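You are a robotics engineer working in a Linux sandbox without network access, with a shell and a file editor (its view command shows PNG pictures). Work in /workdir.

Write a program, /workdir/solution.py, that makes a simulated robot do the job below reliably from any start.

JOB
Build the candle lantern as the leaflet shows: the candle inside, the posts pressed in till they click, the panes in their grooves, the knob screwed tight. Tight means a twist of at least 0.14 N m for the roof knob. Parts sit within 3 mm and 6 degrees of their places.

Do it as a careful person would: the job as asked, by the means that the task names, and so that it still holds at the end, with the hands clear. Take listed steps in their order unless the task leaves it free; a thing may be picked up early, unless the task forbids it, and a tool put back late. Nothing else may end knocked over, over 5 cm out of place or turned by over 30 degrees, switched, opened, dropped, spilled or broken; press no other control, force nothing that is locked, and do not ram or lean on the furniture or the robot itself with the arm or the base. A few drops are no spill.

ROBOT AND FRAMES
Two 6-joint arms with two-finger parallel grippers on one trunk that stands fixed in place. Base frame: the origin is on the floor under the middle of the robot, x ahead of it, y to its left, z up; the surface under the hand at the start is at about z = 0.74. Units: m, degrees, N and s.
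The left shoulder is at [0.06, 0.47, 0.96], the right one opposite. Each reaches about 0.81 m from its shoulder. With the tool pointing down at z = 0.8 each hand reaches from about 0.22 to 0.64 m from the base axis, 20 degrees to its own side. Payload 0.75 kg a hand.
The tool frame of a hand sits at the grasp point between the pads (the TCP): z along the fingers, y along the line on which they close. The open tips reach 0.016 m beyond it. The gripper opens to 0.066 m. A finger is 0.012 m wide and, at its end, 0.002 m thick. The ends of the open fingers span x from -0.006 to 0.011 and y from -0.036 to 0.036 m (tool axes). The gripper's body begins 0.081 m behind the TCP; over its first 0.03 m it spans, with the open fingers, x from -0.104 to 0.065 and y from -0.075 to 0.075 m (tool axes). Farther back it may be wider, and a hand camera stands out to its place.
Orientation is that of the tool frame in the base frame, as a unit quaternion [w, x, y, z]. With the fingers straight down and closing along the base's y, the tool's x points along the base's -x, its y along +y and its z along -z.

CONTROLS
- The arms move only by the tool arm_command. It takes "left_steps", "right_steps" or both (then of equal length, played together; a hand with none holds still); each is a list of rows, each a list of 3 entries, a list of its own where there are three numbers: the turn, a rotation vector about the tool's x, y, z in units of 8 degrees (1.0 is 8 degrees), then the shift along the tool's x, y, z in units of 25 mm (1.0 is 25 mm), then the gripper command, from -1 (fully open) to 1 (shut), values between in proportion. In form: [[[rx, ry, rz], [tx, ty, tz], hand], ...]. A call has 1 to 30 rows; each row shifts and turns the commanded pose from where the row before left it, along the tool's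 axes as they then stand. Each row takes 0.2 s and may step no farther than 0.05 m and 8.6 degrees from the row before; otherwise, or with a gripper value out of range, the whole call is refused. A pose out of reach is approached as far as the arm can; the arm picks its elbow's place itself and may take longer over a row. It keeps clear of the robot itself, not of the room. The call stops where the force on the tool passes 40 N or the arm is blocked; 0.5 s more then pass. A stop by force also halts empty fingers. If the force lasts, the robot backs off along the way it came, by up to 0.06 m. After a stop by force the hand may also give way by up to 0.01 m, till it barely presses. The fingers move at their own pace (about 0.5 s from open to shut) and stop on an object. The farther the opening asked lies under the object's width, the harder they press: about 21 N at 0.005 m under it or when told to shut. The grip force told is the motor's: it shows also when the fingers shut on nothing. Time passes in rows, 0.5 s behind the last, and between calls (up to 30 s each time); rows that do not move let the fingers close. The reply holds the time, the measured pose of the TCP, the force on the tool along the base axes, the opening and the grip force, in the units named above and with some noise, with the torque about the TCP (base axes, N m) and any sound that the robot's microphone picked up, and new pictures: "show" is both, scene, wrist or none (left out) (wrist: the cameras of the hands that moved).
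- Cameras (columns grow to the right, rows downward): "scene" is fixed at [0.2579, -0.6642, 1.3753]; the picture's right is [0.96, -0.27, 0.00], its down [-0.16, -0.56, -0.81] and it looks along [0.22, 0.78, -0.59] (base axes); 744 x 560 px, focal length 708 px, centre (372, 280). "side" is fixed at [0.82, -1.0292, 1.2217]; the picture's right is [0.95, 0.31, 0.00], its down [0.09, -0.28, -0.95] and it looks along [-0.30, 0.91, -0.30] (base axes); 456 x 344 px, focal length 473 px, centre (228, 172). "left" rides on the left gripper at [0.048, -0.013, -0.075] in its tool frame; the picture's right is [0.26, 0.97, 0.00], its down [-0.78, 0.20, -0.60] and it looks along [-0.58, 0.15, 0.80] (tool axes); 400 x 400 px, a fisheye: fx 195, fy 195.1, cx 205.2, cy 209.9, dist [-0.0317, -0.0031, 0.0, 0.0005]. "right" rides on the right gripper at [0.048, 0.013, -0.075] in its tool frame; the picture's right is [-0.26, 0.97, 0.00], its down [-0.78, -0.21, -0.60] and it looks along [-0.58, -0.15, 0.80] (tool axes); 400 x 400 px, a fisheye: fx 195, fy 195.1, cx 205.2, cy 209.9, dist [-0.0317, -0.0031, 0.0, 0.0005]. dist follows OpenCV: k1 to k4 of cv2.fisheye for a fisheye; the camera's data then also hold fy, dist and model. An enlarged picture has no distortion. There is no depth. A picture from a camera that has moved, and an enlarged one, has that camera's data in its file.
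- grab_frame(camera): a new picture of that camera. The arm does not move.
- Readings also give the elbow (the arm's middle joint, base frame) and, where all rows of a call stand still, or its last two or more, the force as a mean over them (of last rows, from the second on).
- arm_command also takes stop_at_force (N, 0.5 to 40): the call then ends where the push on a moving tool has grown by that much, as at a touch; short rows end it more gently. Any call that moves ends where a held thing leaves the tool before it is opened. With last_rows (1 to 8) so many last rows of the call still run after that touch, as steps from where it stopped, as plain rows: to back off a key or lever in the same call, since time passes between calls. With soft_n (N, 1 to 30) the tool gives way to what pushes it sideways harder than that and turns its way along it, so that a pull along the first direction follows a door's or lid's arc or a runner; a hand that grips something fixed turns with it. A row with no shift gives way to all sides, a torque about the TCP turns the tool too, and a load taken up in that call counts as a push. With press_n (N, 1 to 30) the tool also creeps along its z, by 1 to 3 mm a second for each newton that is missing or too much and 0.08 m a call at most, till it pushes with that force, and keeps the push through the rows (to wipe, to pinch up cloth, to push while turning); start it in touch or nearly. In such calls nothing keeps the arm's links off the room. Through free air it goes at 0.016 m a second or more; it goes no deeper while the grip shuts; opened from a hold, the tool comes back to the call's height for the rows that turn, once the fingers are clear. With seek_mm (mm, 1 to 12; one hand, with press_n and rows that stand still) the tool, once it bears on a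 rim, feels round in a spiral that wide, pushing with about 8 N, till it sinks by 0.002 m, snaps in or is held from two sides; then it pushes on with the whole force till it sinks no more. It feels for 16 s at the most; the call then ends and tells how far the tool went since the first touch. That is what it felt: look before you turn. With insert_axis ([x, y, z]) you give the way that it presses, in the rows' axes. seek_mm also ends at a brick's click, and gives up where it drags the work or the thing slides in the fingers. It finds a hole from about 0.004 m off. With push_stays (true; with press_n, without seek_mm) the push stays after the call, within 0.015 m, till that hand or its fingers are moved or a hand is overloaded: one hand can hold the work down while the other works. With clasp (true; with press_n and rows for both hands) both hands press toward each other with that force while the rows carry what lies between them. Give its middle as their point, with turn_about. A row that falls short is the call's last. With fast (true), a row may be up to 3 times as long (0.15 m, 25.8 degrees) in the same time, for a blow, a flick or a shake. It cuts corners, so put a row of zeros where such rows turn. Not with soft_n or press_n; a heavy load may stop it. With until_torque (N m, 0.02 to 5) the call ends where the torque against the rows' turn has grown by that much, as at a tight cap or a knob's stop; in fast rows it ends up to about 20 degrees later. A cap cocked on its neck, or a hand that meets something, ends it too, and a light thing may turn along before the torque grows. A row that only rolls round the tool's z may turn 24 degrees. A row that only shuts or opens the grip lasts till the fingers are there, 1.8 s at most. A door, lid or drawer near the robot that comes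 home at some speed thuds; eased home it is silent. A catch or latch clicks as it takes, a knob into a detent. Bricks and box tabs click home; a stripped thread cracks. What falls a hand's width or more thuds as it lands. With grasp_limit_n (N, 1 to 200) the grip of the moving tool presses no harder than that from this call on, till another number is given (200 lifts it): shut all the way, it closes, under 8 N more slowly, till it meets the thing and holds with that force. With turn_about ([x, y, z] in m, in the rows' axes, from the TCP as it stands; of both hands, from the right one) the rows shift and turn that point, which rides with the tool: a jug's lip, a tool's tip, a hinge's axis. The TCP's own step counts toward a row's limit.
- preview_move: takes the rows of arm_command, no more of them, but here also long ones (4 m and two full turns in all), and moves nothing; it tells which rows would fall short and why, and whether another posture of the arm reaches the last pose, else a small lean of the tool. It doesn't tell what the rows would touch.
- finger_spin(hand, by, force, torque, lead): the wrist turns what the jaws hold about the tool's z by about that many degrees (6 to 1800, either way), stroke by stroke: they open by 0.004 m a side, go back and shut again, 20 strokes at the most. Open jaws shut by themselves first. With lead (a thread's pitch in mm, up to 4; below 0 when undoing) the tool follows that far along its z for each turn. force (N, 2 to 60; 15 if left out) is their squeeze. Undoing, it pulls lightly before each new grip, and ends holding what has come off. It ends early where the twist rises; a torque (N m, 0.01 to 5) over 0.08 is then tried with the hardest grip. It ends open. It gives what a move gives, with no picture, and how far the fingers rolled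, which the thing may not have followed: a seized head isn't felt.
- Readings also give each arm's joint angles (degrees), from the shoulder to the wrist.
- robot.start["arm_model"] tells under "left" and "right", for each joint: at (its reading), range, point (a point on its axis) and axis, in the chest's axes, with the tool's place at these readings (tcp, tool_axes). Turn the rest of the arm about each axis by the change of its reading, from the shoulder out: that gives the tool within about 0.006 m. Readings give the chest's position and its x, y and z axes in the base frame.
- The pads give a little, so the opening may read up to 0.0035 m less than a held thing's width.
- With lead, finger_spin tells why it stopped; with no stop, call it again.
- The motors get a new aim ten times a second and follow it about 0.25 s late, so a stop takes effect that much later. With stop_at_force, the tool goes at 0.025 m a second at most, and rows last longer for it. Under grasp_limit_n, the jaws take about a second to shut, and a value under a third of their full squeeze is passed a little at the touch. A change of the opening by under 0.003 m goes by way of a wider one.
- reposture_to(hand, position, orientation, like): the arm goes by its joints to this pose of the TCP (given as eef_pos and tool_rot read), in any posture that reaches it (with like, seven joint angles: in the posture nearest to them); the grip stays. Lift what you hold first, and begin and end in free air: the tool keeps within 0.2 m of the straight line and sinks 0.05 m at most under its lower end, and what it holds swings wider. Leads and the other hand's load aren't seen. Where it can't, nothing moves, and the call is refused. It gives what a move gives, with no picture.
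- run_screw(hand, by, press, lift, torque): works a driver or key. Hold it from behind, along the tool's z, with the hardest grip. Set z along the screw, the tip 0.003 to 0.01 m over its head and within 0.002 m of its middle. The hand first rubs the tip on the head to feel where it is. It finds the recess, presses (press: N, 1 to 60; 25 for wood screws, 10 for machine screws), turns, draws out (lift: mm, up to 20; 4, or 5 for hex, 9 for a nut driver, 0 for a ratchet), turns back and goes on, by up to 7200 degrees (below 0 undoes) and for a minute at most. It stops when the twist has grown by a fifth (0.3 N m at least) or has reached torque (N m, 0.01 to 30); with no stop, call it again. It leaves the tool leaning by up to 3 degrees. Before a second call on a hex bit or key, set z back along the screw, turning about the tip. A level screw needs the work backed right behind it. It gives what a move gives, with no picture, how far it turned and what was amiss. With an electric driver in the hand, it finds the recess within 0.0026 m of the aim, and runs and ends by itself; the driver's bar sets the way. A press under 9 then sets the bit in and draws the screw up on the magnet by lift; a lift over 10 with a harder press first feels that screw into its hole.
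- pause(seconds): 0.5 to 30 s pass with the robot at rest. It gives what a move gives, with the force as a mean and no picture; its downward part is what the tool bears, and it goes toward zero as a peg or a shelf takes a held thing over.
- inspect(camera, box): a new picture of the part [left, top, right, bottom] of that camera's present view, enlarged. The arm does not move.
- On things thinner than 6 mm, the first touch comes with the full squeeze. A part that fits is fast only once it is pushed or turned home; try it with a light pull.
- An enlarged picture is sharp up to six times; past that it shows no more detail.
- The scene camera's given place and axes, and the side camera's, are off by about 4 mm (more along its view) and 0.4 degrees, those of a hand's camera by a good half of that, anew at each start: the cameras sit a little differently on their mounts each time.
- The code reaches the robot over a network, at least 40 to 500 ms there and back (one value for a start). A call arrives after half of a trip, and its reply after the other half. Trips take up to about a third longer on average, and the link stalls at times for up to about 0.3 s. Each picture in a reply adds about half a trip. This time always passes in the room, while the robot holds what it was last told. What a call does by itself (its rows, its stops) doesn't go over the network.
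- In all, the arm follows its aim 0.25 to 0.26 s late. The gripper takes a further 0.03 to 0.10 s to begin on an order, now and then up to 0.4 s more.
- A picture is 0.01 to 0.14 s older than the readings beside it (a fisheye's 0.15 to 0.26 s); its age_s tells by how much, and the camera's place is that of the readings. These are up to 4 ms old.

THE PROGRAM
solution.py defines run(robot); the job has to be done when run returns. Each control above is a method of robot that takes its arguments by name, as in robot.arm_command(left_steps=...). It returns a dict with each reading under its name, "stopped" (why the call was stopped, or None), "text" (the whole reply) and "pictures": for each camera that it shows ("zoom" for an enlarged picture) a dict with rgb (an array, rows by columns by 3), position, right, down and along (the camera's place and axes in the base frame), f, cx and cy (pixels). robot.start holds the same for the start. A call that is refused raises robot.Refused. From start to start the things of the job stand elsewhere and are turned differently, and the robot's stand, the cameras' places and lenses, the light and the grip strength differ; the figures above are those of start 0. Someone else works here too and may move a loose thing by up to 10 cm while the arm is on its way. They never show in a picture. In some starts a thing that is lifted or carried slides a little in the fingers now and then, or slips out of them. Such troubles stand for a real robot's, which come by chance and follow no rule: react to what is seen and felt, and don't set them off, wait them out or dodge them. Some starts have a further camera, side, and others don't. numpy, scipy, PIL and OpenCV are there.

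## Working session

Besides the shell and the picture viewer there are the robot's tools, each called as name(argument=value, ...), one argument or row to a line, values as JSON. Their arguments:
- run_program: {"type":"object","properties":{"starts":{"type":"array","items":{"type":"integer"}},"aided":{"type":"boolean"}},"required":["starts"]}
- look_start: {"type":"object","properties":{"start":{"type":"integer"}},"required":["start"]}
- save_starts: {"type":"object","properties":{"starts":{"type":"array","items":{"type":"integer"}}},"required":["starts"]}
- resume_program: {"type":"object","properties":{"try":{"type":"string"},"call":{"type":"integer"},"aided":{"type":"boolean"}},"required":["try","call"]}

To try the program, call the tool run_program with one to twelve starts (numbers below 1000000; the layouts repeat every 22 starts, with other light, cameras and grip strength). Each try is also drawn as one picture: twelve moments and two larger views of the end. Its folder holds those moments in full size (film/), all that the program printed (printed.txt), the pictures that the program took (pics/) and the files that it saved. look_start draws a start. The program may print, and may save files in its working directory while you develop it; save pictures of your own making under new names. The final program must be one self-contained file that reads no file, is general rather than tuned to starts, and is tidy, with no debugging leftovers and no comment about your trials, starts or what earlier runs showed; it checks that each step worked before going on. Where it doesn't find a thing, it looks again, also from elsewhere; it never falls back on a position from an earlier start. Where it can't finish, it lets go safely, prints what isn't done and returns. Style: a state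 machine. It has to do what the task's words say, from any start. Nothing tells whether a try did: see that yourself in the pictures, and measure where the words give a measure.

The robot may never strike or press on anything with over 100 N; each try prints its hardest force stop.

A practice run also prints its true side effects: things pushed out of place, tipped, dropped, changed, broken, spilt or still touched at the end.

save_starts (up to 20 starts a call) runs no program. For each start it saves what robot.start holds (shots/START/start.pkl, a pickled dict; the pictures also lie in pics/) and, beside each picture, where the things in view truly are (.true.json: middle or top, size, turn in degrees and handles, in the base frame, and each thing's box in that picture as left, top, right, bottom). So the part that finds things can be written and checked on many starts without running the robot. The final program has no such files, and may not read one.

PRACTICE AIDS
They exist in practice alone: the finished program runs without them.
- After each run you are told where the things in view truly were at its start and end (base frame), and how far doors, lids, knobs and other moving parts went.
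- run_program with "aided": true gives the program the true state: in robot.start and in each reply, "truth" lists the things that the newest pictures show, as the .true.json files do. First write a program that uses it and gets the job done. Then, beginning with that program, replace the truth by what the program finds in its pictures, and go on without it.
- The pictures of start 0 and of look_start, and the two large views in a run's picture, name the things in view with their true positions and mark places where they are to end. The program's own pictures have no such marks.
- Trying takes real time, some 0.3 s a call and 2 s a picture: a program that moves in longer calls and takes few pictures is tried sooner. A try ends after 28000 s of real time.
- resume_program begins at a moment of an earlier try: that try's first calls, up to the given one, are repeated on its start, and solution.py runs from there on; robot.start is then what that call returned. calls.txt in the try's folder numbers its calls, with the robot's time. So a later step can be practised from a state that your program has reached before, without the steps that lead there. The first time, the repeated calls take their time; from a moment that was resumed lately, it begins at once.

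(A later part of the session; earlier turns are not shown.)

```bash
cd /workdir && cat src/30_vision.py; cat dev/harness.py dev/dv.py dev/h2.py build.py
```

```text
# ---------------------------------------------------------------- pictures and edge fitting

EDGE_TRUST = 0.5
WIDTHS = np.array([0.6, 0.45, 0.35])


class View:
    """A picture with its lens; T is the camera's pose (x right, y down, z along the view)."""

    def __init__(self, data):
        self.rgb = np.ascontiguousarray(data["rgb"])
        self.height, self.width = self.rgb.shape[:2]
        self.f = np.array([data["f"], data.get("fy", data["f"])])
        self.centre = np.array([data["cx"], data["cy"]]) - 0.5
        self.dist = data.get("dist") if data.get("model") == "fisheye" else None
        axes = np.array([data["right"], data["down"], data["along"]], float).T
        self.T = pose(data["position"], Rotation.from_matrix(axes).as_matrix())
        self.tone = cv2.GaussianBlur(np.sqrt(self.rgb.astype(np.float32) + 12) * 16, (0, 0), 0.7)
        self.blockers = []
        self.owner = self.q = None
        self._slopes = {}

    def _bent(self, theta):
        k, t2 = self.dist, theta * theta
        return theta * (1 + t2 * (k[0] + t2 * (k[1] + t2 * (k[2] + t2 * k[3]))))

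    def pixels(self, local):
        """Pixels of points given in the camera's frame."""
        if self.dist is None:
            return local[..., :2] / np.maximum(local[..., 2:], 1e-4) * self.f + self.centre
        r = np.maximum(np.hypot(local[..., :1], local[..., 1:2]), 1e-9)
        return local[..., :2] / r * self._bent(np.arctan2(r, local[..., 2:])) * self.f + self.centre

    def project(self, points):
        return self.pixels(apply(inv(self.T), points))

    def rays(self, pixels):
        xy = (np.asarray(pixels, float) - self.centre) / self.f
        z = np.ones_like(xy[..., :1])
        if self.dist is not None:
            r = np.maximum(np.linalg.norm(xy, axis=-1, keepdims=True), 1e-9)
            theta = r.copy()
            for _ in range(6):
                theta += r - self._bent(theta)
            xy, z = xy / r * np.sin(theta), np.cos(theta)
        return np.concatenate([xy, z], axis=-1) @ self.T[:3, :3].T

    def on_level(self, pixels, z):
        rays = self.rays(pixels)
        return self.T[:3, 3] + rays * (z - self.T[2, 3]) / np.minimum(rays[..., 2:], -1e-3)

    def shows(self, pixels, margin=4):
        ok = ((pixels > margin) & (pixels < (self.width - 1 - margin, self.height - 1 - margin))).all(axis=-1)
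        if self.dist is not None:
            ok &= np.linalg.norm(pixels - self.centre, axis=-1) < 0.49 * self.width
        return ok

    def box(self, points):
        """A box of the picture's proportions, within the picture, round those points."""
        pixels, size = self.project(points), np.array([self.width, self.height])
        share = np.clip(((pixels.max(0) - pixels.min(0) + 16) / size).max(), 1 / 6, 0.95 if self.dist is None else 0.7)
        corner = np.clip((pixels.max(0) + pixels.min(0) - share * size) / 2, 0, (1 - share) * size)
        return [int(a) for a in np.r_[corner, corner + share * size]]

    def slopes(self, blur):
        """The colour gradient's structure tensor (xx, xy, yy) at that blur."""
        if blur not in self._slopes:
            smooth = cv2.GaussianBlur(self.tone, (0, 0), blur)
            gx, gy = (cv2.Sobel(smooth, cv2.CV_32F, *d) * (0.125 * math.hypot(blur, 1)) for d in ((1, 0), (0, 1)))
            self._slopes[blur] = np.dstack([(gx * gx).sum(2), (gx * gy).sum(2), (gy * gy).sum(2)])
        return self._slopes[blur]


class Outline:
    """The edge points of some bodies that a view shows, in the frame of the group that they form."""

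    def __init__(self, view, group, T, others=(), margin=0.0):
        eye = view.T[:3, 3]
        placed = [(shape, T @ local) for shape, local in group]
        columns = []
        for k, (shape, local) in enumerate(group):
            points, tangents, weights, ids = shape.samples(apply(inv(T @ local), eye))
            columns.append((apply(local, points), tangents @ local[:3, :3].T, weights, ids + 10000 * k))
        self.view = view
        self.points, self.tangents, self.weights, self.ids = (np.concatenate(c) for c in zip(*columns))
        world = apply(T, self.points)
        keep = view.shows(view.project(world)) & (apply(inv(view.T), world)[:, 2] > 0.01)
        for k, (shape, where) in enumerate(placed + [body for body in others if not body[0].clear] + view.blockers):
            back = inv(where)
            keep[keep] = ~shape.hides(apply(back, world[keep]), apply(back, eye), margin * (k >= len(placed)))
        self._keep(keep)
        self.lay(T)
        self._keep(self.stretch > 0.2 * view.f[0] / np.linalg.norm(apply(T, self.points) - eye, axis=1))
        self.lay(T)

    def _keep(self, keep):
        self.points, self.tangents, self.weights, self.ids = (
            a[keep] for a in (self.points, self.tangents, self.weights, self.ids))

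    def __len__(self):
        return len(self.points)

    def at(self, T):
        return self.view.project(apply(T, self.points))

    def lay(self, T):
        self.pixels = self.at(T)
        along = self.view.project(apply(T, self.points + self.tangents * 1e-4)) - self.pixels
        self.stretch = np.linalg.norm(along, axis=1) / 1e-4
        self.along = along / np.maximum(self.stretch, 1e-9)[:, None] / 1e-4
        self.normals = self.along[:, ::-1] * (1, -1)

    def crowding(self, limit=2.5):
        """True where another edge runs alongside within so many pixels, so that the two blur together."""
        pairs = cKDTree(self.pixels).query_pairs(10, output_type="ndarray")
        a, b = pairs.T
        close = ((self.ids[a] != self.ids[b]) & (np.abs((self.along[a] * self.along[b]).sum(1)) > 0.95)
                 & (np.abs(((self.pixels[a] - self.pixels[b]) * self.normals[a]).sum(1)) < limit))
        crowded = np.zeros(len(self), bool)
        crowded[a[close]] = crowded[b[close]] = True
        return crowded

    def scores(self, poses, blur):
        """How well the picture's edges match the outline at each of the poses, from 0 to 1."""
        if len(self) < 5:
            return np.zeros(len(poses))
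        every = slice(None, None, 1 + len(self) // 260)
        local = inv(self.view.T) @ np.asarray(poses)
        pixels = self.view.pixels(self.points[every] @ local[:, :3, :3].transpose(0, 2, 1) + local[:, None, :3, 3])
        u = np.clip(np.rint(pixels[..., 0]).astype(int), 0, self.view.width - 1)
        v = np.clip(np.rint(pixels[..., 1]).astype(int), 0, self.view.height - 1)
        s = self.view.slopes(blur)[v, u]
        nx, ny = self.normals[every].T
        across = np.maximum(s[..., 0] * nx * nx + 2 * s[..., 1] * nx * ny + s[..., 2] * ny * ny, 0)
        total = s[..., 0] + s[..., 2] + 1e-6
        size = np.sqrt(across)
        return (size / (size + 6) * (across / total) ** 3) @ self.weights[every] / self.weights[every].sum()

    def find_edges(self, reach, floor=2.0):
        """For each point, the offsets along its normal and the strengths of the clearest edges nearby."""
        steps = np.arange(-reach - 1.5, reach + 1.6, 0.5)
        line = self.pixels[:, None] + steps[:, None] * self.normals[:, None]
        profile = 0
        for side in (-1.5, 0, 1.5):
            grid = (line + side * self.along[:, None]).astype(np.float32)
            profile = profile + cv2.remap(self.view.tone, grid, None, cv2.INTER_CUBIC,
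                                          borderMode=cv2.BORDER_REPLICATE) / 3
        slope = np.linalg.norm(profile[:, 2:] - profile[:, :-2], axis=2)
        before, here, after = slope[:, :-2], slope[:, 1:-1], slope[:, 2:]
        peak = (here >= before) & (here > after) & (here > floor)
        offsets = steps[2:-2] + 0.25 * (after - before) / np.maximum(2 * here - before - after, 1e-6)
        strengths = np.where(peak, here, 0)
        best = np.argsort(-strengths, axis=1)[:, :4]
        return np.take_along_axis(offsets, best, 1), np.take_along_axis(strengths, best, 1)


class Evidence:
    """The picture's edges near an outline, and the step toward them that they ask of the group."""

    def __init__(self, outline, reach):
        self.outline = outline
        self.weights = outline.weights * np.where(outline.crowding(), 0.3, 1.0)
        self.offsets, self.strengths = outline.find_edges(reach)

    def weigh(self, T, width):
        """Gives the information, the pull, and the weight of the points that lie on an edge."""
        o = self.outline
        camera = inv(o.view.T) @ T
        local = apply(camera, o.points)
        now = o.view.pixels(local)
        across = np.stack([((o.view.pixels(local + axis * 1e-5) - now) * o.normals).sum(1) / 1e-5
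                           for axis in camera[:3, :3].T], axis=1)
        J = np.hstack([across, np.cross(o.points, across)])
        misses = self.offsets - ((now - o.pixels) * o.normals).sum(1)[:, None]
        likely = self.strengths / (self.strengths + 8) * np.exp(-0.5 * (misses / width) ** 2)
        share = likely / (likely.sum(1, keepdims=True) + 0.06) * self.weights[:, None] * EDGE_TRUST
        hits = self.weights @ ((np.abs(misses) < 1.0) & (self.strengths > 0)).any(1)
        return J.T @ (J * share.sum(1)[:, None]), J.T @ (share * misses).sum(1), hits


class Fit:
    """A fitted pose, the number of outline points in view, the share of them on edges, and how clear these are."""

    def __init__(self, T, count=0, support=0.0, match=0.0):
        self.T, self.count, self.support, self.match = T, count, support, match


def refine(views, group, T, spread, others=(), reaches=(6, 4, 2.5, 2), play=(0,) * 6):
    """Fits a rigid group's pose to the edges.

    spread: how far it may lie from T along each of its own axes; play: a step that it may take besides.
    """
    prior, stiffness = T, np.linalg.inv(np.diag(np.square(spread)) + np.outer(play, play))
    for reach in reaches:
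        outlines = [Outline(view, group, T, others) for view in views]
        found = [Evidence(outline, reach) for outline in outlines if len(outline) >= 5]
        if not found:
            return Fit(T)
        for width in WIDTHS * reach:
            information, pull, hits = (sum(column) for column in zip(*(e.weigh(T, width) for e in found)))
            T = nudged(T, np.linalg.solve(information + stiffness, pull + stiffness @ gap(T, prior)))
    return Fit(T, sum(len(e.weights) for e in found), hits / sum(e.weights.sum() for e in found),
               mean_scores(outlines, [T], 1)[0])


def mean_scores(outlines, poses, blur, least=1):
    """The outlines' scores, weighed by their lengths; points short of the least number count as misses."""
    return sum(o.scores(poses, blur) * len(o) for o in outlines) / max(sum(len(o) for o in outlines), least)


def sweep(views, group, T, radius, step, yaws=(0.0,), others=(), blur=1.5):
    """The best match of the outline among level shifts and turns of T, and its score."""
    span = np.arange(-radius, radius + 1e-9, step)
    shifts = np.array([(x, y, 0) for x in span for y in span if math.hypot(x, y) < radius + step / 2])
    best = (-1.0, T)
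    for yaw in yaws:
        start = pose(T[:3, 3], rot_z(yaw) @ T[:3, :3])
        poses = np.repeat(start[None], len(shifts), axis=0)
        poses[:, :3, 3] += shifts
        scores = mean_scores([Outline(view, group, start, others) for view in views], poses, blur)
        if scores.max() > best[0]:
            best = (scores.max(), poses[scores.argmax()])
    return best[1], best[0]


# ================================================================ DEV
import pickle, time, os, traceback
np.set_printoptions(precision=4, suppress=True, linewidth=200)
class Counting:
    def __init__(s, r): s._r = r; s.start = r.start; s.n = 0; s.last = r.start; s.truth = {}; s.note(r.start)
    def note(s, out):
        if out.get("truth"): s.truth = out["truth"]
    def __getattr__(s, k):
        if k.startswith("_"): raise AttributeError(k)
        f = getattr(s._r, k)
        if k == "Refused": return f
        def g(**a):
            out = f(**a); s.n += 1; s.note(out)
            if "t" in out: s.last = out
            txt = out.get("text", "")
            extra = [l for l in txt.split("\n") if l and not l.startswith(("t:", "left_", "right_", "left joints", "right joints", "stops so far", "chest", "truth", "It is shown", "Shown", "Picture")) and k not in ("grab_frame", "inspect")]
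            if extra: print("   #%d %s: %s" % (s.n, k, " | ".join(extra)[:400]))
            return out
        return g
NAMES = {'lantern base':'base','candle socket':'socket','red pillar candle':'candle','amber glass pane':'pane','top frame':'frame','lantern roof':'roof','lantern post':'post','roof knob':'knob','post rack':'post rack','pane rack':'pane rack'}
def things_of(t): return t["things"] if isinstance(t, dict) else t
def say_truth(rob, kind):
    rob.grab_frame(camera="scene")
    for t in things_of(rob.truth):
        if NAMES.get(t["name"]) in kind: print("   TRUE", t["name"], t["centre"], t["yaw"], "tilt", t["tilt"], t["foot_top_z"])
def show(T): return f"[{T[0,3]*1000:.1f} {T[1,3]*1000:.1f} {T[2,3]*1000:.1f}] yaw {yaw_of(T)/DEG:.1f} lean {np.round(T[:2,2]/DEG,1)}"
def fmt(g): return f"{np.round(g[:3]*1000,2)} {np.round(g[3:]/DEG,2)}"
_pic = [0]
def overlay(view, items, tag, others=()):
    sc = 2 if view.width <= 400 else 1.2
    im = cv2.resize(view.rgb[:, :, ::-1], None, fx=sc, fy=sc, interpolation=cv2.INTER_CUBIC)
    for k, (g, T) in enumerate(items):
        for p in Outline(view, g, T, others).pixels:
            cv2.circle(im, tuple(np.rint(((p+.5)*sc-.5)*16).astype(int)), 14, [(255,255,0),(0,255,0),(255,0,255)][k%3], -1, cv2.LINE_AA, 4)
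    _pic[0] += 1; cv2.putText(im, f"{_pic[0]} {tag}", (5, 22), 0, .7, (255, 255, 255), 2); cv2.imwrite(f"v{_pic[0]:03d}.jpg", im)
def snap(w, point, tag, r=0.05):
    v = w.scene.look(); z = w.scene.zoom(v, np.array(point) + np.array([[r,r,r],[-r,-r,-r],[r,-r,0],[-r,r,0]]))
    overlay(z, [], tag)
def dump(w, tag):
    objs = [w] + w.arms + [w.scene]; rob = w.robot
    for o in objs: o.robot = None
    class P(pickle.Pickler):
        def persistent_id(s, o):
            if isinstance(o, Shape): return ("shape", next(k for k, v in SHAPES.items() if v is o))
            if isinstance(o, type) and globals().get(o.__name__) is o and o.__module__ == Shape.__module__: return ("class", o.__name__)
    with open(f"state_{rob.n}.pkl", "wb") as f: P(f).dump(w)
    for o in objs: o.robot = rob
    print(f"== state {rob.n} {tag} t={rob.last.get('t')} cpu={time.process_time():.0f}")
def undump(data, rob):
    import io
    class U(pickle.Unpickler):
        def persistent_load(s, pid): return SHAPES[pid[1]] if pid[0] == "shape" else globals()[pid[1]]
    w = U(io.BytesIO(data)).load()
    for o in [w] + w.arms + [w.scene]: o.robot = rob
    return w

def dev_others(w, view, thing):
    out = []
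    for o in w.world.roots():
        if o is not thing.root:
            g, others = w.world.group(o); f = refine([view], g, o.T, ON_TABLE, others)
            if f.count: out.append(f"{o.kind} {f.support:.2f}/{f.match:.2f}/{f.count}/{apart(f.T, o.T)*1000:.0f}")
    print("  others", ", ".join(out))
def truth_list(rob): return [(NAMES[t["name"]], t) for t in things_of(rob.truth) if t["name"] in NAMES] if rob.truth else []
def dev_state(w, state):
    rob = w.robot
    if state in ("decide", "recover"): dump(w, state)
    else: print(f"-- {state} #{rob.n} t={rob.last.get('t')}")
    if state in ("decide", "recover", "report") and rob.truth and w.world.things:
        rob.grab_frame(camera="scene"); L = truth_list(rob); bad = []
        for t in w.world.things:
            c = [u for n, u in L if n == t.kind]
            if not c: continue
            mid = apply(t.T, t.shape.middle); u = min(c, key=lambda u: norm(np.array(u["centre"]) - mid))
            dz = u["foot_top_z"][0] + (0.012 if t.kind == "post" else 0) - t.T[2, 3]; d = norm(np.array(u["centre"][:2]) - mid[:2])
            if d > 0.013 or abs(dz) > 0.0014 or u["tilt"] > 3: bad.append(f"{t.kind} d={d*1000:.0f} dz={dz*1000:.0f} tilt={u['tilt']} at {u['centre']}")
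        if bad: print("  !!TRUTH", "; ".join(bad))
def dev_snap(w, view): overlay(view, [], "recover #%d" % w.robot.n)
import builtins, sys
_log = []
def print(*a, **k):
    line = " ".join(map(str, a))
    with open("log.txt", "a") as f: f.write(line + "\n")
    if re.match(r"(\w+: |not |END|Trace)", line): _log.append(line.replace("; the commanded pose is now the measured one", "")[:110])
import re
def run(robot):
    rob = Counting(robot)
    try:
        if STATE: rob.n = CALL; w = undump(STATE, rob); w.work(RESUME(w))
        else: w = Builder(rob); w.work()
    except Exception: print(traceback.format_exc()); _log.append(traceback.format_exc()[-300:])
    else: print("END filled", sum(s.part is not None for s in w.seats), "calls", rob.n, "t", rob.last.get("t"), "cpu %.0f" % time.process_time())
    builtins.print("\n".join(_log[-5:]))
def RESUME(w): return "decide"
import glob,json,pickle,os,sys
for _f in sorted(glob.glob('/workdir/src/[1-8]*.py')): exec(compile(open(_f).read(),_f,'exec'))
np.set_printoptions(precision=4,suppress=True,linewidth=200)
sys.path.insert(0,'/workdir')
from montage import montage
def load(p):
    p=p[:-4] if p.endswith('.png') else p
    d=json.load(open(p+'.json'));d['rgb']=cv2.imread(p+'.png')[:,:,::-1].copy();return View(d)
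NAMES={'lantern base':'base','candle socket':'socket','red pillar candle':'candle','amber glass pane':'pane','top frame':'frame','lantern roof':'roof','lantern post':'post','roof knob':'knob','post rack':'post rack','pane rack':'pane rack'}
def truth_of(things):
    out={}
    for t in things:
        if t['name'] in NAMES:
            n=NAMES[t['name']];z=t['foot_top_z'][0]+(TENON*MM if n=='post' else 0)
            out.setdefault(n,[]).append(upright(t['centre'][0],t['centre'][1],z,t['yaw']*DEG))
    return out
def truth(s):
    L=[]
    for f in glob.glob(f'/workdir/shots/{s}/pics/*.true.json'):
        for t in json.load(open(f))['things']:
            if not any(t['name']==u['name'] and t['centre']==u['centre'] for u in L): L.append(t)
    return truth_of(L)
def G(n): return [(SHAPES[n],np.eye(4))]
def draw(view,items,scale=2,others=(),crop=False):
    im=cv2.resize(view.rgb[:,:,::-1],None,fx=scale,fy=scale,interpolation=cv2.INTER_CUBIC);allp=[]
    for k,(g,T) in enumerate(items):
        o=Outline(view,g,T,list(others)+[(s,T2@l) for j,(g2,T2) in enumerate(items) if j!=k for s,l in g2])
        for p in o.pixels:
            q=(p+0.5)*scale-0.5;allp.append(q);cv2.circle(im,tuple(np.rint(q*16).astype(int)),16,[(255,255,0),(0,255,0),(255,0,255),(255,80,80)][k%4],-1,cv2.LINE_AA,4)
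    if crop and allp:
        a=np.maximum(np.min(allp,0)-25,0).astype(int);b=(np.max(allp,0)+25).astype(int);im=im[a[1]:b[1],a[0]:b[0]]
    return im
def show(T): return f"[{T[0,3]*1000:.1f} {T[1,3]*1000:.1f} {T[2,3]*1000:.1f}] yaw {yaw_of(T)/DEG:.1f} lean {np.round(T[:2,2]/DEG,1)}"
def grid(view,g,T,r=0.02,st=0.001,blur=1.5,yaws=(0,)):
    a=np.arange(-r,r+1e-9,st);best=None
    for y in yaws:
        T0=T@pose(R=rot_z(y*DEG));P=np.array([shifted(T0,(x,yy,0)) for x in a for yy in a]);s=Outline(view,g,T0).scores(P,blur)
        if best is None or s.max()>best[0]: best=(s.max(),P[s.argmax()])
    return best[1]
class FakeRobot:
    def __init__(s,start): s.start=pickle.load(open(f'/workdir/shots/{start}/start.pkl','rb'))
def world_from(tr,noise=0,rng=np.random.default_rng(0)):
    w=World();common=np.r_[rng.normal(0,3*noise,2),0]
    def nz(T): return nudged(shifted(T,common),np.r_[rng.normal(0,noise,2),0,0,0,rng.normal(0,noise*8)])
    for n in tr:
        if n not in('post','pane'): w.one(n).put(nz(pose((*tr[n][0][:2,3],TABLE),tr[n][0][:3,:3])));w.one(n).home=w.one(n).T
    w.edge=.255
    return w
def fmt(g): return f"{np.round(g[:3]*1000,2)} {np.round(g[3:]/DEG,2)}"
def state(run,n):
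    class U(pickle.Unpickler):
        def persistent_load(s,pid): return SHAPES[pid[1]] if pid[0]=="shape" else globals()[pid[1]]
    return U(open(f'/workdir/runs/{run}/state_{n}.pkl','rb')).load()
def data(p):
    p=p[:-4] if p.endswith('.png') else p
    d=json.load(open(p+'.json'));d['rgb']=cv2.imread(p+'.png')[:,:,::-1].copy();return d
def machine():
    g=globals();src=''.join(l for l in open('/workdir/src/90_machine.py') if not l.rstrip().endswith('#D'));exec(compile(src,'90','exec'),g)
def pics(run,cam=None):
    """pictures in order of the calls that took them"""
    return [f for f in sorted(glob.glob(f'/workdir/runs/{run}/pics/*.png')) if cam is None or cam in os.path.basename(f)]
exec(open('/workdir/dev/dv.py').read()); machine()
import re
def calls_pics(R):
    """call number -> picture"""
    calls=[l.split() for l in open(f'/workdir/runs/{R}/calls.txt')];ns=[int(c[0]) for c in calls if c[-1] in('grab_frame','inspect')]
    ps=[p for p in pics(R) if not os.path.basename(p).startswith('000')]
    assert len(ps)==len(ns),(len(ps),len(ns))
    return dict(zip(ns,ps))
if __name__=='__main__':
    R='033_start13';P=calls_pics(R);w=state(R,439) if os.path.exists(f'runs/{R}/state_439.pkl') else state(R,max(int(re.findall(r'\d+',f)[-1]) for f in glob.glob(f'runs/{R}/state_*') if int(re.findall(r'\d+',f)[-1])<448))
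    arm=w.arms[1];arm.opening=.033;ims=[]
    for n in [k for k in P if 448<k<515]:print(n,P[n][-14:],end='; ')
    for n in (451,453,468,485,502,513):
        v=arm._placed(data(P[n]));g,o=w.world.group(w.base);ims.append(draw(v,[(g,w.base.T)],1.5))
    montage(ims,'tmp/a.png',3)
"""build.py [experiment.py [run_dir call]] : writes solution.py"""
import glob,sys,base64
s=''.join(open(f).read() for f in sorted(glob.glob('/workdir/src/*.py')))
if len(sys.argv)>1:
    s+=open('/workdir/dev/harness.py').read()
    if len(sys.argv)>2:
        s+="import base64\nSTATE=base64.b64decode(%r)\nCALL=%s\n"%(base64.b64encode(open(f'/workdir/runs/{sys.argv[2]}/state_{sys.argv[3]}.pkl','rb').read()),sys.argv[3])
    else: s+="STATE=None\nCALL=0\n"
    s+=open(sys.argv[1]).read()
if len(sys.argv)==1: s=''.join(l for l in s.splitlines(True) if not l.rstrip().endswith('#D'))
compile(s,'solution.py','exec')
open('/workdir/solution.py','w').write(s)
```

```bash
cd /workdir && ls runs | tail -14; grep -n "left the fingers" -B32 -A40 runs/037_start76/log.txt | cut -c1-220 | head -150
```

```text
036_start74
036_start81
037_start70
037_start71
037_start72
037_start73
037_start75
037_start76
037_start77
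037_start78
037_start79
037_start80
037_start82
037_start83
497-== state 591 recover t=1293.9 cpu=103
498-  !!TRUTH knob d=12 dz=-10 tilt=88 at [0.39, 0.092, 0.972]
499-  review base 0.53 3069 [ 0.05  1.59 -0.17] [0.16 0.11 0.26]
500-  review post rack 0.71 171 [-0.09  0.11 -0.13] [ 0.   -0.01  0.02]
501-  review pane rack 0.71 372 [ 0.21  0.22 -0.04] [-0.02  0.01 -0.05]
502-  seek roof 0.69 820 [ 0.61 -1.12 -0.55] [-0.08  0.16 -0.15]
503--- carry #604 t=1326.0
504--- align #608 t=1343.8
505-  track base 0.94 0.69 231 [-0.27 -1.44  0.03] [-0.01  0.07 -0.18]
506-  hold 0.55 0.16 67 [-0.75 -0.28  0.03] [-0.01  0.03 -0.  ] 22.3
507-   slid? 0.47 0.43 [ 3.88 -2.11 30.29] [  0.04 -13.03   0.  ]
508-align: the knob cannot be made out in the fingers
509-== state 609 recover t=1343.8 cpu=104
510-  !!TRUTH knob d=12 dz=-10 tilt=88 at [0.39, 0.086, 0.964]
511-  review base 0.55 2996 [0.56 1.55 0.23] [0.14 0.12 0.25]
512-  review post rack 0.67 195 [-0.08  0.12  0.05] [ 0.   -0.    0.01]
513-  review pane rack 0.67 431 [0.04 0.06 0.04] [-0.01  0.   -0.03]
514-  seek roof 0.69 699 [ 0.71 -1.14  0.03] [-0.02  0.06 -0.21]
515--- carry #621 t=1370.1
516--- align #624 t=1386.4
517-  track base 0.93 0.68 240 [-0.55 -1.7   0.05] [-0.    0.07 -0.22]
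518-  hold 0.37 0.16 67 [-0.83 -1.11  0.12] [ 0.01 -0.01 -0.  ] 22.2
519-   slid? 0.4 0.29 [-0.81 -0.15  0.92] [  0.01 -14.73   0.  ]
520-align: the knob cannot be made out in the fingers
521-== state 625 recover t=1386.4 cpu=105
522-  !!TRUTH knob d=13 dz=-10 tilt=88 at [0.388, 0.086, 0.966]
523-  review base 0.57 2561 [0.5  1.67 0.06] [0.13 0.12 0.28]
524-  review post rack 0.72 169 [ 0.09 -0.12 -0.13] [ 0.01 -0.01 -0.01]
525-  review pane rack 0.7 468 [-0.02 -0.08  0.02] [-0.03 -0.    0.03]
526-  seek roof 0.68 793 [ 0.57 -0.93 -0.31] [-0.14  0.17 -0.19]
527--- carry #638 t=1416.8
528--- align #641 t=1433.2
529:align: the knob has left the fingers
530-== state 642 recover t=1433.2 cpu=106
531-  !!TRUTH knob d=6 dz=-11 tilt=89 at [0.297, -0.025, 0.772]
532-  review base 0.54 5438 [-0.22 -0.1  -0.19] [ 0.3   0.11 -0.15]
533-  review post rack 0.69 312 [ 0.15  0.04 -0.02] [ 0.   -0.    0.04]
534-  review pane rack 0.65 967 [-0.07 -0.1  -0.07] [-0.02  0.01  0.01]
535-  search knob 0.55/0.34 [289.5 -27.5 739.9] yaw 0.0 lean [ 0. -0.]
536-  seek knob 0.5 587 [ 8.45  5.8  -0.89] [ -2.27 -15.51  -0.3 ]
537-  seek knob 0.5 587 [ 8.45  5.8  -0.89] [ -2.27 -15.51  -0.3 ]
538-  find knob [(0.55, None), (0.51, None), (0.51, None)]
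539-  seek roof 0.7 1325 [ 0.5  -1.25 -0.36] [ 0.02  0.02 -0.24]
540-== state 663 decide t=1482.7 cpu=108
541-  !!TRUTH knob d=4 dz=-2 tilt=90 at [0.286, -0.025, 0.754]
542--- fetch #664 t=1482.7
543-  plan knob seat 0.63 left [289.5 -27.5 762.5] yaw 0.0 lean [0. 0.] -> [396.4 80.0 948.5] yaw 0.0 lean [0. 0.]
544-  track knob 0.41 0.44 102 [-0.21  0.56 -0.01] [-0. -0.  0.]
545-fetch: the knob is not where it was
546-== state 668 recover t=1501.2 cpu=109
547-  !!TRUTH knob d=4 dz=-2 tilt=90 at [0.286, -0.025, 0.754]
548-  review base 0.56 4625 [0.06 0.13 0.33] [0.25 0.2  0.25]
549-  review post rack 0.67 237 [-0.12 -0.18 -0.2 ] [ 0.01 -0.   -0.15]
550-  review pane rack 0.64 830 [-0.07  0.07 -0.07] [-0.04 -0.02  0.11]
551-  search knob 0.64/0.34 [289.0 -26.8 740.0] yaw 0.0 lean [0. 0.]
552-  seek knob 0.54 319 [-2.96  2.42  0.1 ] [10.24  9.5   0.24]
553-  seek knob 0.14 575 [ 3.8  -6.03  0.42] [ -7.39 -14.54  -0.04]
554-  find knob [(0.64, None), (0.55, None), (0.2, 'base')]
555-  seek roof 0.66 1653 [ 0.65 -1.24  0.08] [ 0.01  0.08 -0.24]
556-== state 688 decide t=1549.4 cpu=111
557-  !!TRUTH knob d=3 dz=-2 tilt=90 at [0.286, -0.025, 0.754]
558--- fetch #689 t=1549.4
559-  plan knob seat 0.47 left [289.0 -26.8 762.5] yaw 0.0 lean [0. 0.] -> [396.3 80.0 948.5] yaw 180.0 lean [0. 0.]
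560-  track knob 0.41 0.45 97 [ 0.29  0.75 -0.05] [0.   0.   0.03]
561-fetch: the knob is not where it was
562--- give_up #694 t=1569.5
563--- clear #694 t=1569.5
564--- report #698 t=1582.5
565-  !!TRUTH knob d=3 dz=-2 tilt=90 at [0.286, -0.025, 0.754]
566-not done: knob
567-END filled 12 calls 699 t 1582.5 cpu 111
```

```bash
cd /workdir && sed -n 455,497p runs/037_start76/log.txt | cut -c1-220; ls runs/037_start76; grep -h "come to rest" -B8 runs/037_start{73,75,79,80,82,83}/log.txt | cut -c1-200
```

```text
   #539 arm_command: stopped in row 9 (right hand): the held thing left the tool; the commanded pose is now the measured one
fetch: the right arm stopped in row 9 (right hand): the held thing left the tool; the commanded pose is now the measured one
== state 539 recover t=1169.1 cpu=99
  !!TRUTH knob d=15 dz=-39 tilt=60 at [0.347, -0.241, 0.753]
  review base 0.55 4514 [ 0.32 -0.54  0.23] [ 0.25  0.2  -0.17]
  review post rack 0.68 236 [-0.02 -0.01 -0.18] [-0.    0.    0.05]
  review pane rack 0.64 1052 [-0.03 -0.09 -0.18] [-0.05 -0.02  0.04]
  search knob 0.54/0.38 [347.5 -240.8 740.0] yaw 0.0 lean [0. 0.]
  seek knob 0.14 176 [3.37 1.27 0.46] [5.83 0.74 0.02]
  seek knob 0.12 236 [-2.52  1.65  6.33] [  1.73 -13.86  -0.31]
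  find knob [(0.54, None), (0.49, None), (0.17, None)]
  seek roof 0.67 1446 [ 0.78 -1.11  0.14] [ 0.08 -0.01 -0.19]
== state 559 decide t=1216.4 cpu=101
  !!TRUTH knob d=1 dz=-8 tilt=60 at [0.347, -0.241, 0.753]
-- fetch #560 t=1216.4
  plan knob table 0.85 right [346.4 -239.9 762.4] yaw -40.0 lean [ 7.6 -6.4] -> [297.7 -27.9 762.4] yaw 100.0 lean [-1.7  9.8]
  track knob 0.65 0.45 109 [-0.7  -0.68 -0.01] [-0.    0.   -0.01]
  pinch knob miss [-0.2  0.7  0.6] opening 25.6
  hold 0.57 0.26 85 [-0.01 -0.24 -0.25] [ 0.   -0.08  0.  ] 25.6
   slid? 0.38 0.29 [-2.53 -0.63  6.72] [  0.01 -24.26   0.  ]
-- carry #567 t=1234.3
-- align #569 t=1244.2
  hold 0.49 0.25 85 [ 0.46  0.73 -0.16] [ 0.01 -0.08 -0.  ] 25.6
   slid? 0.4 0.44 [-3.57 -0.65  8.54] [  0.   -27.91   0.  ]
-- insert #571 t=1247.0
  lower 0.0 push 4: [ 0.12 -0.33 -0.45] [-0.08 -0.01 -0.38] [-1.1 -1.3  7.8] 25.1
-- release #572 t=1249.7
  track knob 0.62 0.41 108 [ 0.5  -0.23 -0.02] [0.   0.   0.02]
== state 576 decide t=1255.8 cpu=102
  !!TRUTH knob d=9 dz=-8 tilt=60 at [0.295, -0.017, 0.753]
-- fetch #577 t=1255.8
  plan knob seat 0.7 left [297.3 -26.0 762.5] yaw 90.0 lean [0. 0.] -> [396.2 79.9 948.5] yaw 45.0 lean [0. 0.]
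  track knob 0.68 0.53 106 [ 3.51 -2.79  0.03] [-0.    0.    5.99]
  pinch knob miss [-0.4  0.5 -0.4] opening 27.5
  hold 0.5 0.34 103 [-1.1   0.89 -0.3 ] [-0.01  0.07  0.  ] 27.5
   slid? 0.57 0.43 [2.49 0.75 0.28] [ -0.02 -14.45  -0.  ]
-- carry #589 t=1286.7
-- align #590 t=1293.9
  track base 0.95 0.72 239 [-0.07 -1.73  0.05] [-0.    0.03 -0.36]
  hold 0.41 0.21 67 [-1.1  -0.84  0.16] [ 0.03 -0.03 -0.  ] 22.3
   slid? 0.45 0.33 [-4.86 -1.77 -4.2 ] [ 0.   16.18 -0.  ]
align: the knob cannot be made out in the fingers
== state 591 recover t=1293.9 cpu=103
calls.txt
film
film.png
log.txt
pics
printed.txt
solution.py
state_112.pkl
state_130.pkl
state_162.pkl
state_185.pkl
state_205.pkl
state_228.pkl
state_251.pkl
state_274.pkl
state_300.pkl
state_315.pkl
state_346.pkl
state_374.pkl
state_406.pkl
state_438.pkl
state_465.pkl
state_47.pkl
state_478.pkl
state_499.pkl
state_531.pkl
state_539.pkl
state_559.pkl
state_576.pkl
state_591.pkl
state_609.pkl
state_625.pkl
state_63.pkl
state_642.pkl
state_663.pkl
state_668.pkl
state_688.pkl
state_72.pkl
state_92.pkl
v001.jpg
v002.jpg
v003.jpg
v004.jpg
v005.jpg
v006.jpg
v007.jpg
v008.jpg
-- carry #168 t=382.8
-- align #170 t=393.2
  track base 0.88 0.67 203 [ 0.31 -0.29  0.11] [-0.   -0.   -0.01]
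  hold 0.35 0.3 149 [ 2.22 -0.49 -1.09] [-0.03  0.15 -0.  ] 37.4
   slid? 0.83 0.69 [ 2.67  0.54 28.95] [  0.03 -17.21   0.01]
  track base 0.96 0.7 181 [-0.21 -0.88 -0.81] [ 0.    0.02 -0.24]
  hold 0.81 0.67 91 [-0.17  0.14 -0.02] [-0.03  0.07 -0.  ] 37.4
  aligned 0.99 [0.5  0.19 9.12] off [-0.51 -0.14  9.88] [-0.89  0.76  0.2 ]
align: the candle does not come to rest over its place
--
  hold 0.98 0.61 151 [ 1.21  0.07 -0.  ] [-0.13 -0.37 -0.09] 2.2
-- carry #368 t=725.2
-- align #370 t=735.5
  track base 0.92 0.65 1763 [ 0.49 -0.5   0.71] [ 0.05 -0.02 -0.  ]
  hold 0.88 0.53 301 [ 0.72  0.8  -0.34] [ 0.13 -1.55 -0.36] 2.2
  track base 0.9 0.65 1721 [0.02 0.01 0.94] [ 0.07 -0.03  0.02]
  hold 0.82 0.53 313 [-0.25  1.34 -0.99] [ 0.48 -0.58 -0.46] 2.2
  aligned 0.77 [-1.47  0.51 -4.1 ] off [ -1.55   0.12 112.1 ] [ 0.23  0.24 -0.15]
align: the pane does not come to rest over its place
--
-- carry #321 t=666.2
-- align #323 t=677.4
  track base 0.85 0.6 1630 [-0.36 -0.3   0.31] [-0.07 -0.07 -0.09]
  hold 0.73 0.46 284 [0.6  0.53 0.46] [ 0.95 -1.14 -0.02] 1.9
   slid? 0.95 0.6 [ 3.16  0.41 21.87] [-0.06 -2.92  0.44]
  track base 0.83 0.58 1541 [ 0.24 -0.12  0.45] [-0.08 -0.08  0.03]
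  hold 0.96 0.57 272 [-0.04  0.1  -0.1 ] [ 0.04 -0.    0.07] 1.9
  aligned 0.23 [ 0.21  0.68 -4.03] off [  0.06   0.71 112.03] [0.21 0.04 0.18]
align: the pane does not come to rest over its place
--
  review knob 0.71 218 [-0.13 -0.16  0.  ] [-0. -0.  0.]
-- carry #345 t=713.1
-- align #349 t=730.9
  track base 0.83 0.56 1495 [ 0.8  -0.07 -0.51] [-0.04 -0.13 -0.27]
  hold 0.9 0.55 263 [0.43 0.12 0.78] [-0.31 -0.32 -0.01] 1.9
  track base 0.82 0.56 1575 [-0.45  0.16  0.4 ] [-0.08 -0.08  0.19]
  hold 0.92 0.55 271 [-0.08  0.02 -0.24] [-0.05 -0.1   0.06] 1.9
  aligned 0.07 [-1.05  1.1  -5.16] off [ -1.26   0.84 113.16] [ 0.2   0.26 -0.03]
align: the pane does not come to rest over its place
--
-- align #212 t=487.7
  track base 0.92 0.71 544 [-0.06  0.31  0.23] [-0.03  0.03  0.05]
  hold 0.42 0.32 239 [-2.    0.    0.85] [ 0.22 -0.09 -0.05] 16.7
   slid? 0.67 0.54 [ 2.48 -0.4  -1.72] [-0.9  -9.76 -0.05]
  track base 0.88 0.68 501 [0.07 0.17 0.16] [-0.02  0.02 -0.08]
  hold 0.62 0.56 207 [ 0.67 -0.27 -0.84] [-0.29 -0.38 -0.15] 16.7
   slid? 0.71 0.62 [  0.15  -0.24 -12.08] [ 0.14  2.2  -0.03]
  aligned 1.8 [-0.69  0.26 -4.24] off [ 0.61 -0.36 22.24] [-0.03 -0.08 -0.1 ]
align: the post does not come to rest over its place
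--
  hold 0.8 0.58 85 [ 0.05 -0.17 -1.06] [0.69 0.43 0.11] 2.2
-- carry #293 t=595.7
-- align #295 t=604.8
  track base 0.8 0.55 1460 [ 0.06 -0.7   0.15] [-0.04 -0.23  0.32]
  hold 0.98 0.57 165 [ 0.79 -0.39  0.14] [ 0.01 -0.14  0.08] 2.2
  track base 0.79 0.55 1284 [0.07 0.39 0.27] [-0.02 -0.21 -0.02]
  hold 0.96 0.61 167 [0.6  0.02 0.26] [-0.14 -0.17  0.06] 2.2
  aligned 0.26 [-0.6   0.88 -4.3 ] off [ -0.62   0.86 112.3 ] [0.23 0.17 0.05]
align: the pane does not come to rest over its place
--
  hold 0.97 0.52 159 [ 0.11 -0.09  0.07] [-0.17 -0.21 -0.02] 2.2
-- carry #373 t=779.2
-- align #375 t=791.2
  track base 0.86 0.55 1797 [0.47 0.21 0.21] [ 0.03 -0.1  -0.04]
  hold 0.84 0.55 315 [ 0.29 -0.29 -0.88] [ 0.21  0.32 -0.03] 2.2
  track base 0.85 0.55 1716 [0.09 0.12 0.34] [ 0.04 -0.1   0.03]
  hold 0.93 0.61 311 [ 0.68 -0.53 -0.44] [ 0.08 -0.12 -0.06] 2.2
  aligned 0.37 [-0.89  0.11 -4.85] off [ -0.88   0.19 112.85] [0.25 0.24 0.19]
align: the pane does not come to rest over its place
--
  hold 1.0 0.56 121 [ 0.63  0.54 -0.22] [-0.06 -0.18 -0.06] 1.9
-- carry #327 t=733.7
-- align #329 t=745.8
  track base 0.87 0.58 1518 [-0.28  0.72  0.63] [0.   0.03 0.26]
  hold 0.97 0.54 269 [-0.17  0.86 -1.07] [-0.3  -0.56 -0.03] 1.9
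  track base 0.87 0.59 1448 [-0.2   0.03  0.58] [-0.01  0.02  0.  ]
  hold 0.98 0.56 269 [-0.17  0.84 -1.06] [-0.24 -0.52 -0.11] 1.9
  aligned 0.1 [-1.49  0.71 -5.38] off [ -1.19   1.14 113.38] [0.57 0.43 0.05]
align: the pane does not come to rest over its place
--
  lower 0.0 push 8: [ 2.16  1.09 10.82] [ 0.96 -0.78 -0.22] [ 2.   0.2 13.6] 21.1
retry: frame 2
-- align #409 t=911.2
  track base 0.79 0.52 693 [-0.05  0.05  0.25] [-0.04 -0.02  0.07]
  hold 0.87 0.67 178 [-0.18  0.34 -0.14] [ 0.03  0.25 -0.18] 21.1
  track base 0.81 0.51 688 [-0.01  0.    0.25] [-0.04  0.01  0.05]
  hold 0.85 0.67 178 [-0.18  0.42 -0.11] [-0.02  0.28 -0.16] 21.1
  aligned 0.09 [-0.72 -0.59 -4.34] off [ 0.33 -1.8  19.34] [ 0.22 -0.34 -0.19]
align: the frame does not come to rest over its place
```

```bash
cd /workdir && cat dev/s3.py; python3 dev/s3.py 03 2>&1 | tail -60 | cut -c1-200; grep -l "left the" runs/0[23]*/log.txt | wc -l; ls -d runs/0[23]* | wc -l
```

```text
import glob,re,sys
for f in sorted(glob.glob('/workdir/runs/*/log.txt')):
    run=f.split('/')[-2]
    if len(sys.argv)>1 and not run.startswith(tuple(sys.argv[1:])): continue
    kind=None;st=None;out=[];last=None;n=0;pitch=''
    for l in open(f):
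        m=re.match(r'-- (\w+) #(\d+)',l)
        if m: st=m[1]
        m=re.match(r'  plan (\w+)',l)
        if m: kind=m[1];n+=1
        m=re.match(r'  hold ([\d.]+) ([\d.]+) \d+ \[(.*?)\] \[(.*?)\]',l)
        if m: last=(float(m[1]),float(m[2]))
        m=re.match(r'   slid\? ([\d.]+) ([\d.]+) \[(.*?)\] \[(.*?)\]',l)
        if m and last and float(m[1])>max(.6,last[0]+.08) and float(m[2])>last[1]:
            d=[float(x) for x in m[3].split()];a=[float(x) for x in m[4].split()]
            out.append(f"{n}:{kind}/{st} {d[2]:.0f},{d[0]:.0f}mm {a[1]:.0f}d")
        if re.match(r'\w+: .*(left the)',l): out.append(f"{n}:{kind}/{st} OUT")
    if n>3: print(run,n,'; '.join(out))
031_start15 6 3:knob/drag OUT
031_start16 4 1:socket/drag OUT; 1:socket/drag OUT; 1:socket/drag OUT; 1:socket/drag OUT
031_start3 4 
031_start6 4 1:socket/drag OUT; 1:socket/drag OUT; 2:socket/align -2,1mm -6d
031_start7 5 1:socket/carry OUT
032_start15 15 
032_start16 13 6:post/align -1,-2mm -0d
032_start3 15 
032_start4 15 9:pane/align -1,1mm 0d; 10:pane/align -0,-0mm -1d; 10:pane/insert -3,1mm 0d; 14:knob/screw OUT
032_start5 13 
032_start6 14 
032_start7 10 4:post/align -1,-2mm 1d; 8:pane/align 2,1mm -4d; 10:pane/align -7,-4mm 5d
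032_start8 16 8:pane/align 3,3mm -3d; 10:pane/fetch 7,-1mm 1d; 14:knob/fetch OUT
033_start10 16 11:pane/align -0,1mm 0d; 13:frame/align 6,1mm 2d
033_start12 14 8:pane/align 6,2mm -0d; 12:roof/align 7,3mm 0d
033_start13 14 
033_start4 15 10:pane/align 1,-2mm -1d; 12:roof/fetch OUT
033_start6 15 3:candle/align 21,6mm 5d; 8:pane/align 1,4mm -3d
033_start7 33 9:pane/align 2,4mm 5d; 9:pane/align 2,3mm -4d; 9:pane/align 2,1mm -5d; 11:pane/align 0,1mm 1d; 11:pane/align 1,-1mm -1d; 19:knob/fetch OUT
033_start9 14 
034_start24 10 4:post/fetch 13,-5mm 10d; 9:pane/fetch 14,4mm 0d; 10:pane/carry OUT
034_start33 15 4:post/align -1,-2mm 4d; 8:pane/align -2,1mm -0d
034_start36 16 2:socket/carry OUT; 9:pane/align -1,3mm -0d; 12:pane/align 2,4mm -4d
034_start38 18 1:socket/carry OUT; 9:pane/align 1,-0mm -3d; 9:pane/align 0,5mm -1d; 9:pane/align -2,-3mm -5d; 14:frame/fetch OUT
034_start39 14 8:pane/align 1,2mm -1d
034_start40 13 2:candle/align 6,2mm -5d; 7:pane/align 20,4mm -0d; 7:pane/align 7,1mm 0d; 8:pane/align 1,1mm -0d; 9:pane/align -2,7mm -4d; 10:pane/fetch -3,1mm 1d
034_start51 16 1:socket/fetch OUT; 9:pane/align 5,3mm -4d
034_start63 8 5:post/align -3,1mm 0d; 6:post/align -6,1mm -0d; 7:post/align -5,1mm 0d; 8:pane/align 1,2mm 0d; 8:pane/insert -6,-3mm 5d; 8:pane/align -0,-1mm 10d; 8:pane/align -1,-2mm 9d; 8:pane/align 
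036_start24 14 3:post/align -0,-6mm 0d; 6:post/align 2,1mm 0d
036_start63 16 9:pane/align 1,1mm -0d; 11:pane/align -2,2mm -1d
036_start66 15 2:socket/align -2,1mm -2d; 10:pane/align -0,-1mm -0d
036_start67 16 10:pane/insert 0,1mm -0d
036_start69 15 8:pane/align -0,1mm 0d
036_start71 13 9:pane/align 1,2mm -0d; 10:pane/fetch 8,-1mm -4d; 10:pane/align 6,-2mm -0d; 10:pane/insert -1,-1mm 20d
036_start74 15 1:socket/fetch 3,-2mm -2d; 11:frame/fetch OUT; 11:frame/fetch OUT
036_start81 17 10:pane/align -0,2mm -0d
037_start70 15 10:pane/align 22,4mm 2d; 12:roof/carry OUT
037_start71 13 8:pane/align 3,4mm -1d; 9:pane/align 11,0mm 1d
037_start72 17 
037_start73 16 3:candle/align 29,3mm -17d; 3:candle/align 1,-5mm 11d; 8:pane/align -0,2mm -2d
037_start75 15 9:pane/align 22,3mm -3d; 11:pane/fetch 20,1mm 1d
037_start76 21 1:candle/carry OUT; 2:candle/fetch 14,3mm -1d; 15:roof/carry OUT; 17:knob/fetch OUT; 19:knob/align OUT
037_start77 14 10:pane/align -2,2mm -0d
037_start78 14 3:post/align 0,-2mm 0d; 7:pane/fetch -1,-0mm -0d; 7:pane/align -1,1mm 0d; 8:pane/align -1,1mm -0d; 10:pane/align -2,2mm -0d
037_start79 14 5:post/fetch 14,-1mm 4d; 5:post/align -2,2mm -10d; 5:post/align -12,0mm 2d; 5:post/align -8,-1mm 3d; 9:pane/align -1,1mm 0d; 10:pane/fetch -4,-3mm -8d; 10:pane/align 4,4mm 8d; 11:pane/a
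037_start80 15 10:pane/align -2,1mm -1d
037_start82 15 10:pane/align 1,1mm 0d
037_start83 14 
16
73
```

```bash
cd /workdir && for f in runs/0[23]*/log.txt; do grep -A3 -E "^\w+: .*(left the tool|left the fingers)" $f | grep -E "^\w+: |TRUTH" | cut -c1-170 | sed "s|^|$(basename $(dirname $f)) |" | sed 's/; the commanded pose is now.*//' ; done
```

```text
031_start15 drag: the left arm stopped in row 2 (left hand): the held thing left the tool
031_start15   !!TRUTH base d=14 dz=0 tilt=0 at [0.477, 0.018, 0.752]
031_start16 drag: the right arm stopped in row 2 (right hand): the held thing left the tool
031_start16   !!TRUTH base d=25 dz=0 tilt=0 at [0.556, 0.028, 0.752]
031_start16 drag: the right arm stopped in row 2 (right hand): the held thing left the tool
031_start16   !!TRUTH base d=22 dz=0 tilt=0 at [0.555, 0.026, 0.752]
031_start16 drag: the right arm stopped in row 2 (right hand): the held thing left the tool
031_start16   !!TRUTH base d=23 dz=0 tilt=0 at [0.553, 0.022, 0.752]
031_start16 drag: the right arm stopped in row 2 (right hand): the held thing left the tool
031_start16   !!TRUTH base d=17 dz=0 tilt=0 at [0.549, 0.019, 0.752]
031_start5 drag: the left arm stopped in row 3 (left hand): the held thing left the tool
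031_start5 drag: the left arm stopped in row 3 (left hand): the held thing left the tool
031_start5 drag: the left arm stopped in row 3 (left hand): the held thing left the tool
031_start5   !!TRUTH base d=24 dz=0 tilt=0 at [0.489, 0.058, 0.752]
031_start5 drag: the left arm stopped in row 3 (left hand): the held thing left the tool
031_start5   !!TRUTH base d=13 dz=0 tilt=0 at [0.483, 0.063, 0.752]
031_start6 drag: the left arm stopped in row 2 (left hand): the held thing left the tool
031_start6 drag: the left arm stopped in row 2 (left hand): the held thing left the tool
031_start7 carry: the right arm stopped in row 9 (right hand): the held thing left the tool
031_start7   !!TRUTH socket d=83 dz=-61 tilt=0 at [0.29, -0.065, 0.748]
032_start4 screw: the left arm stopped in row 7 (left hand): the held thing left the tool
032_start4   !!TRUTH roof d=13 dz=-1 tilt=6 at [0.369, 0.052, 0.91]; candle d=4 dz=2 tilt=2 at [0.364, 0.059, 0.797]; knob d=17 dz=4 tilt=6 at [0.373, 0.05, 0.945]; post d=6 dz=4 ti
032_start8 fetch: the left arm stopped in row 9 (left hand): the held thing left the tool
032_start8   !!TRUTH knob d=6 dz=-27 tilt=0 at [0.282, 0.028, 0.751]
033_start4 fetch: the roof has left the fingers
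033_start4   !!TRUTH roof d=1 dz=-25 tilt=0 at [0.588, -0.17, 0.776]
033_start7 fetch: the left arm stopped in row 10 (left hand): the held thing left the tool
033_start7   !!TRUTH knob d=8 dz=-29 tilt=0 at [0.51, 0.397, 0.751]
034_start24 carry: the left arm stopped in row 9 (left hand): the held thing left the tool
034_start24   !!TRUTH pane d=55 dz=-154 tilt=0 at [0.42, 0.068, 0.814]
034_start36 carry: the right arm stopped in row 7 (right hand): the held thing left the tool
034_start36   !!TRUTH socket d=43 dz=-49 tilt=0 at [0.298, -0.215, 0.748]
034_start38 carry: the right arm stopped in row 12 (right hand): the held thing left the tool
034_start38   !!TRUTH socket d=49 dz=-42 tilt=0 at [0.349, -0.05, 0.748]
034_start38 fetch: the right arm stopped in row 9 (right hand): the held thing left the tool
034_start38   !!TRUTH frame d=2 dz=-27 tilt=0 at [0.454, -0.157, 0.746]
034_start51 fetch: the right arm stopped in row 10 (right hand): the held thing left the tool
034_start51   !!TRUTH socket d=4 dz=-27 tilt=0 at [0.284, -0.065, 0.748]
036_start74 fetch: the frame has left the fingers
036_start74   !!TRUTH frame d=6 dz=-25 tilt=0 at [0.459, -0.189, 0.746]
036_start74 recover: the right arm stopped in row 1 (right hand): the held thing left the tool
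037_start70 carry: the right arm stopped in row 10 (right hand): the held thing left the tool
037_start70   !!TRUTH roof d=29 dz=-173 tilt=0 at [0.561, -0.18, 0.772]
037_start76 carry: the left arm stopped in row 8 (left hand): the held thing left the tool
037_start76   !!TRUTH candle d=10 dz=-164 tilt=0 at [0.341, 0.058, 0.771]
037_start76 carry: the right arm stopped in row 9 (right hand): the held thing left the tool
037_start76   !!TRUTH roof d=39 dz=-163 tilt=0 at [0.565, -0.137, 0.772]
037_start76 fetch: the right arm stopped in row 9 (right hand): the held thing left the tool
037_start76   !!TRUTH knob d=15 dz=-39 tilt=60 at [0.347, -0.241, 0.753]
037_start76 align: the knob has left the fingers
037_start76   !!TRUTH knob d=6 dz=-11 tilt=89 at [0.297, -0.025, 0.772]
```

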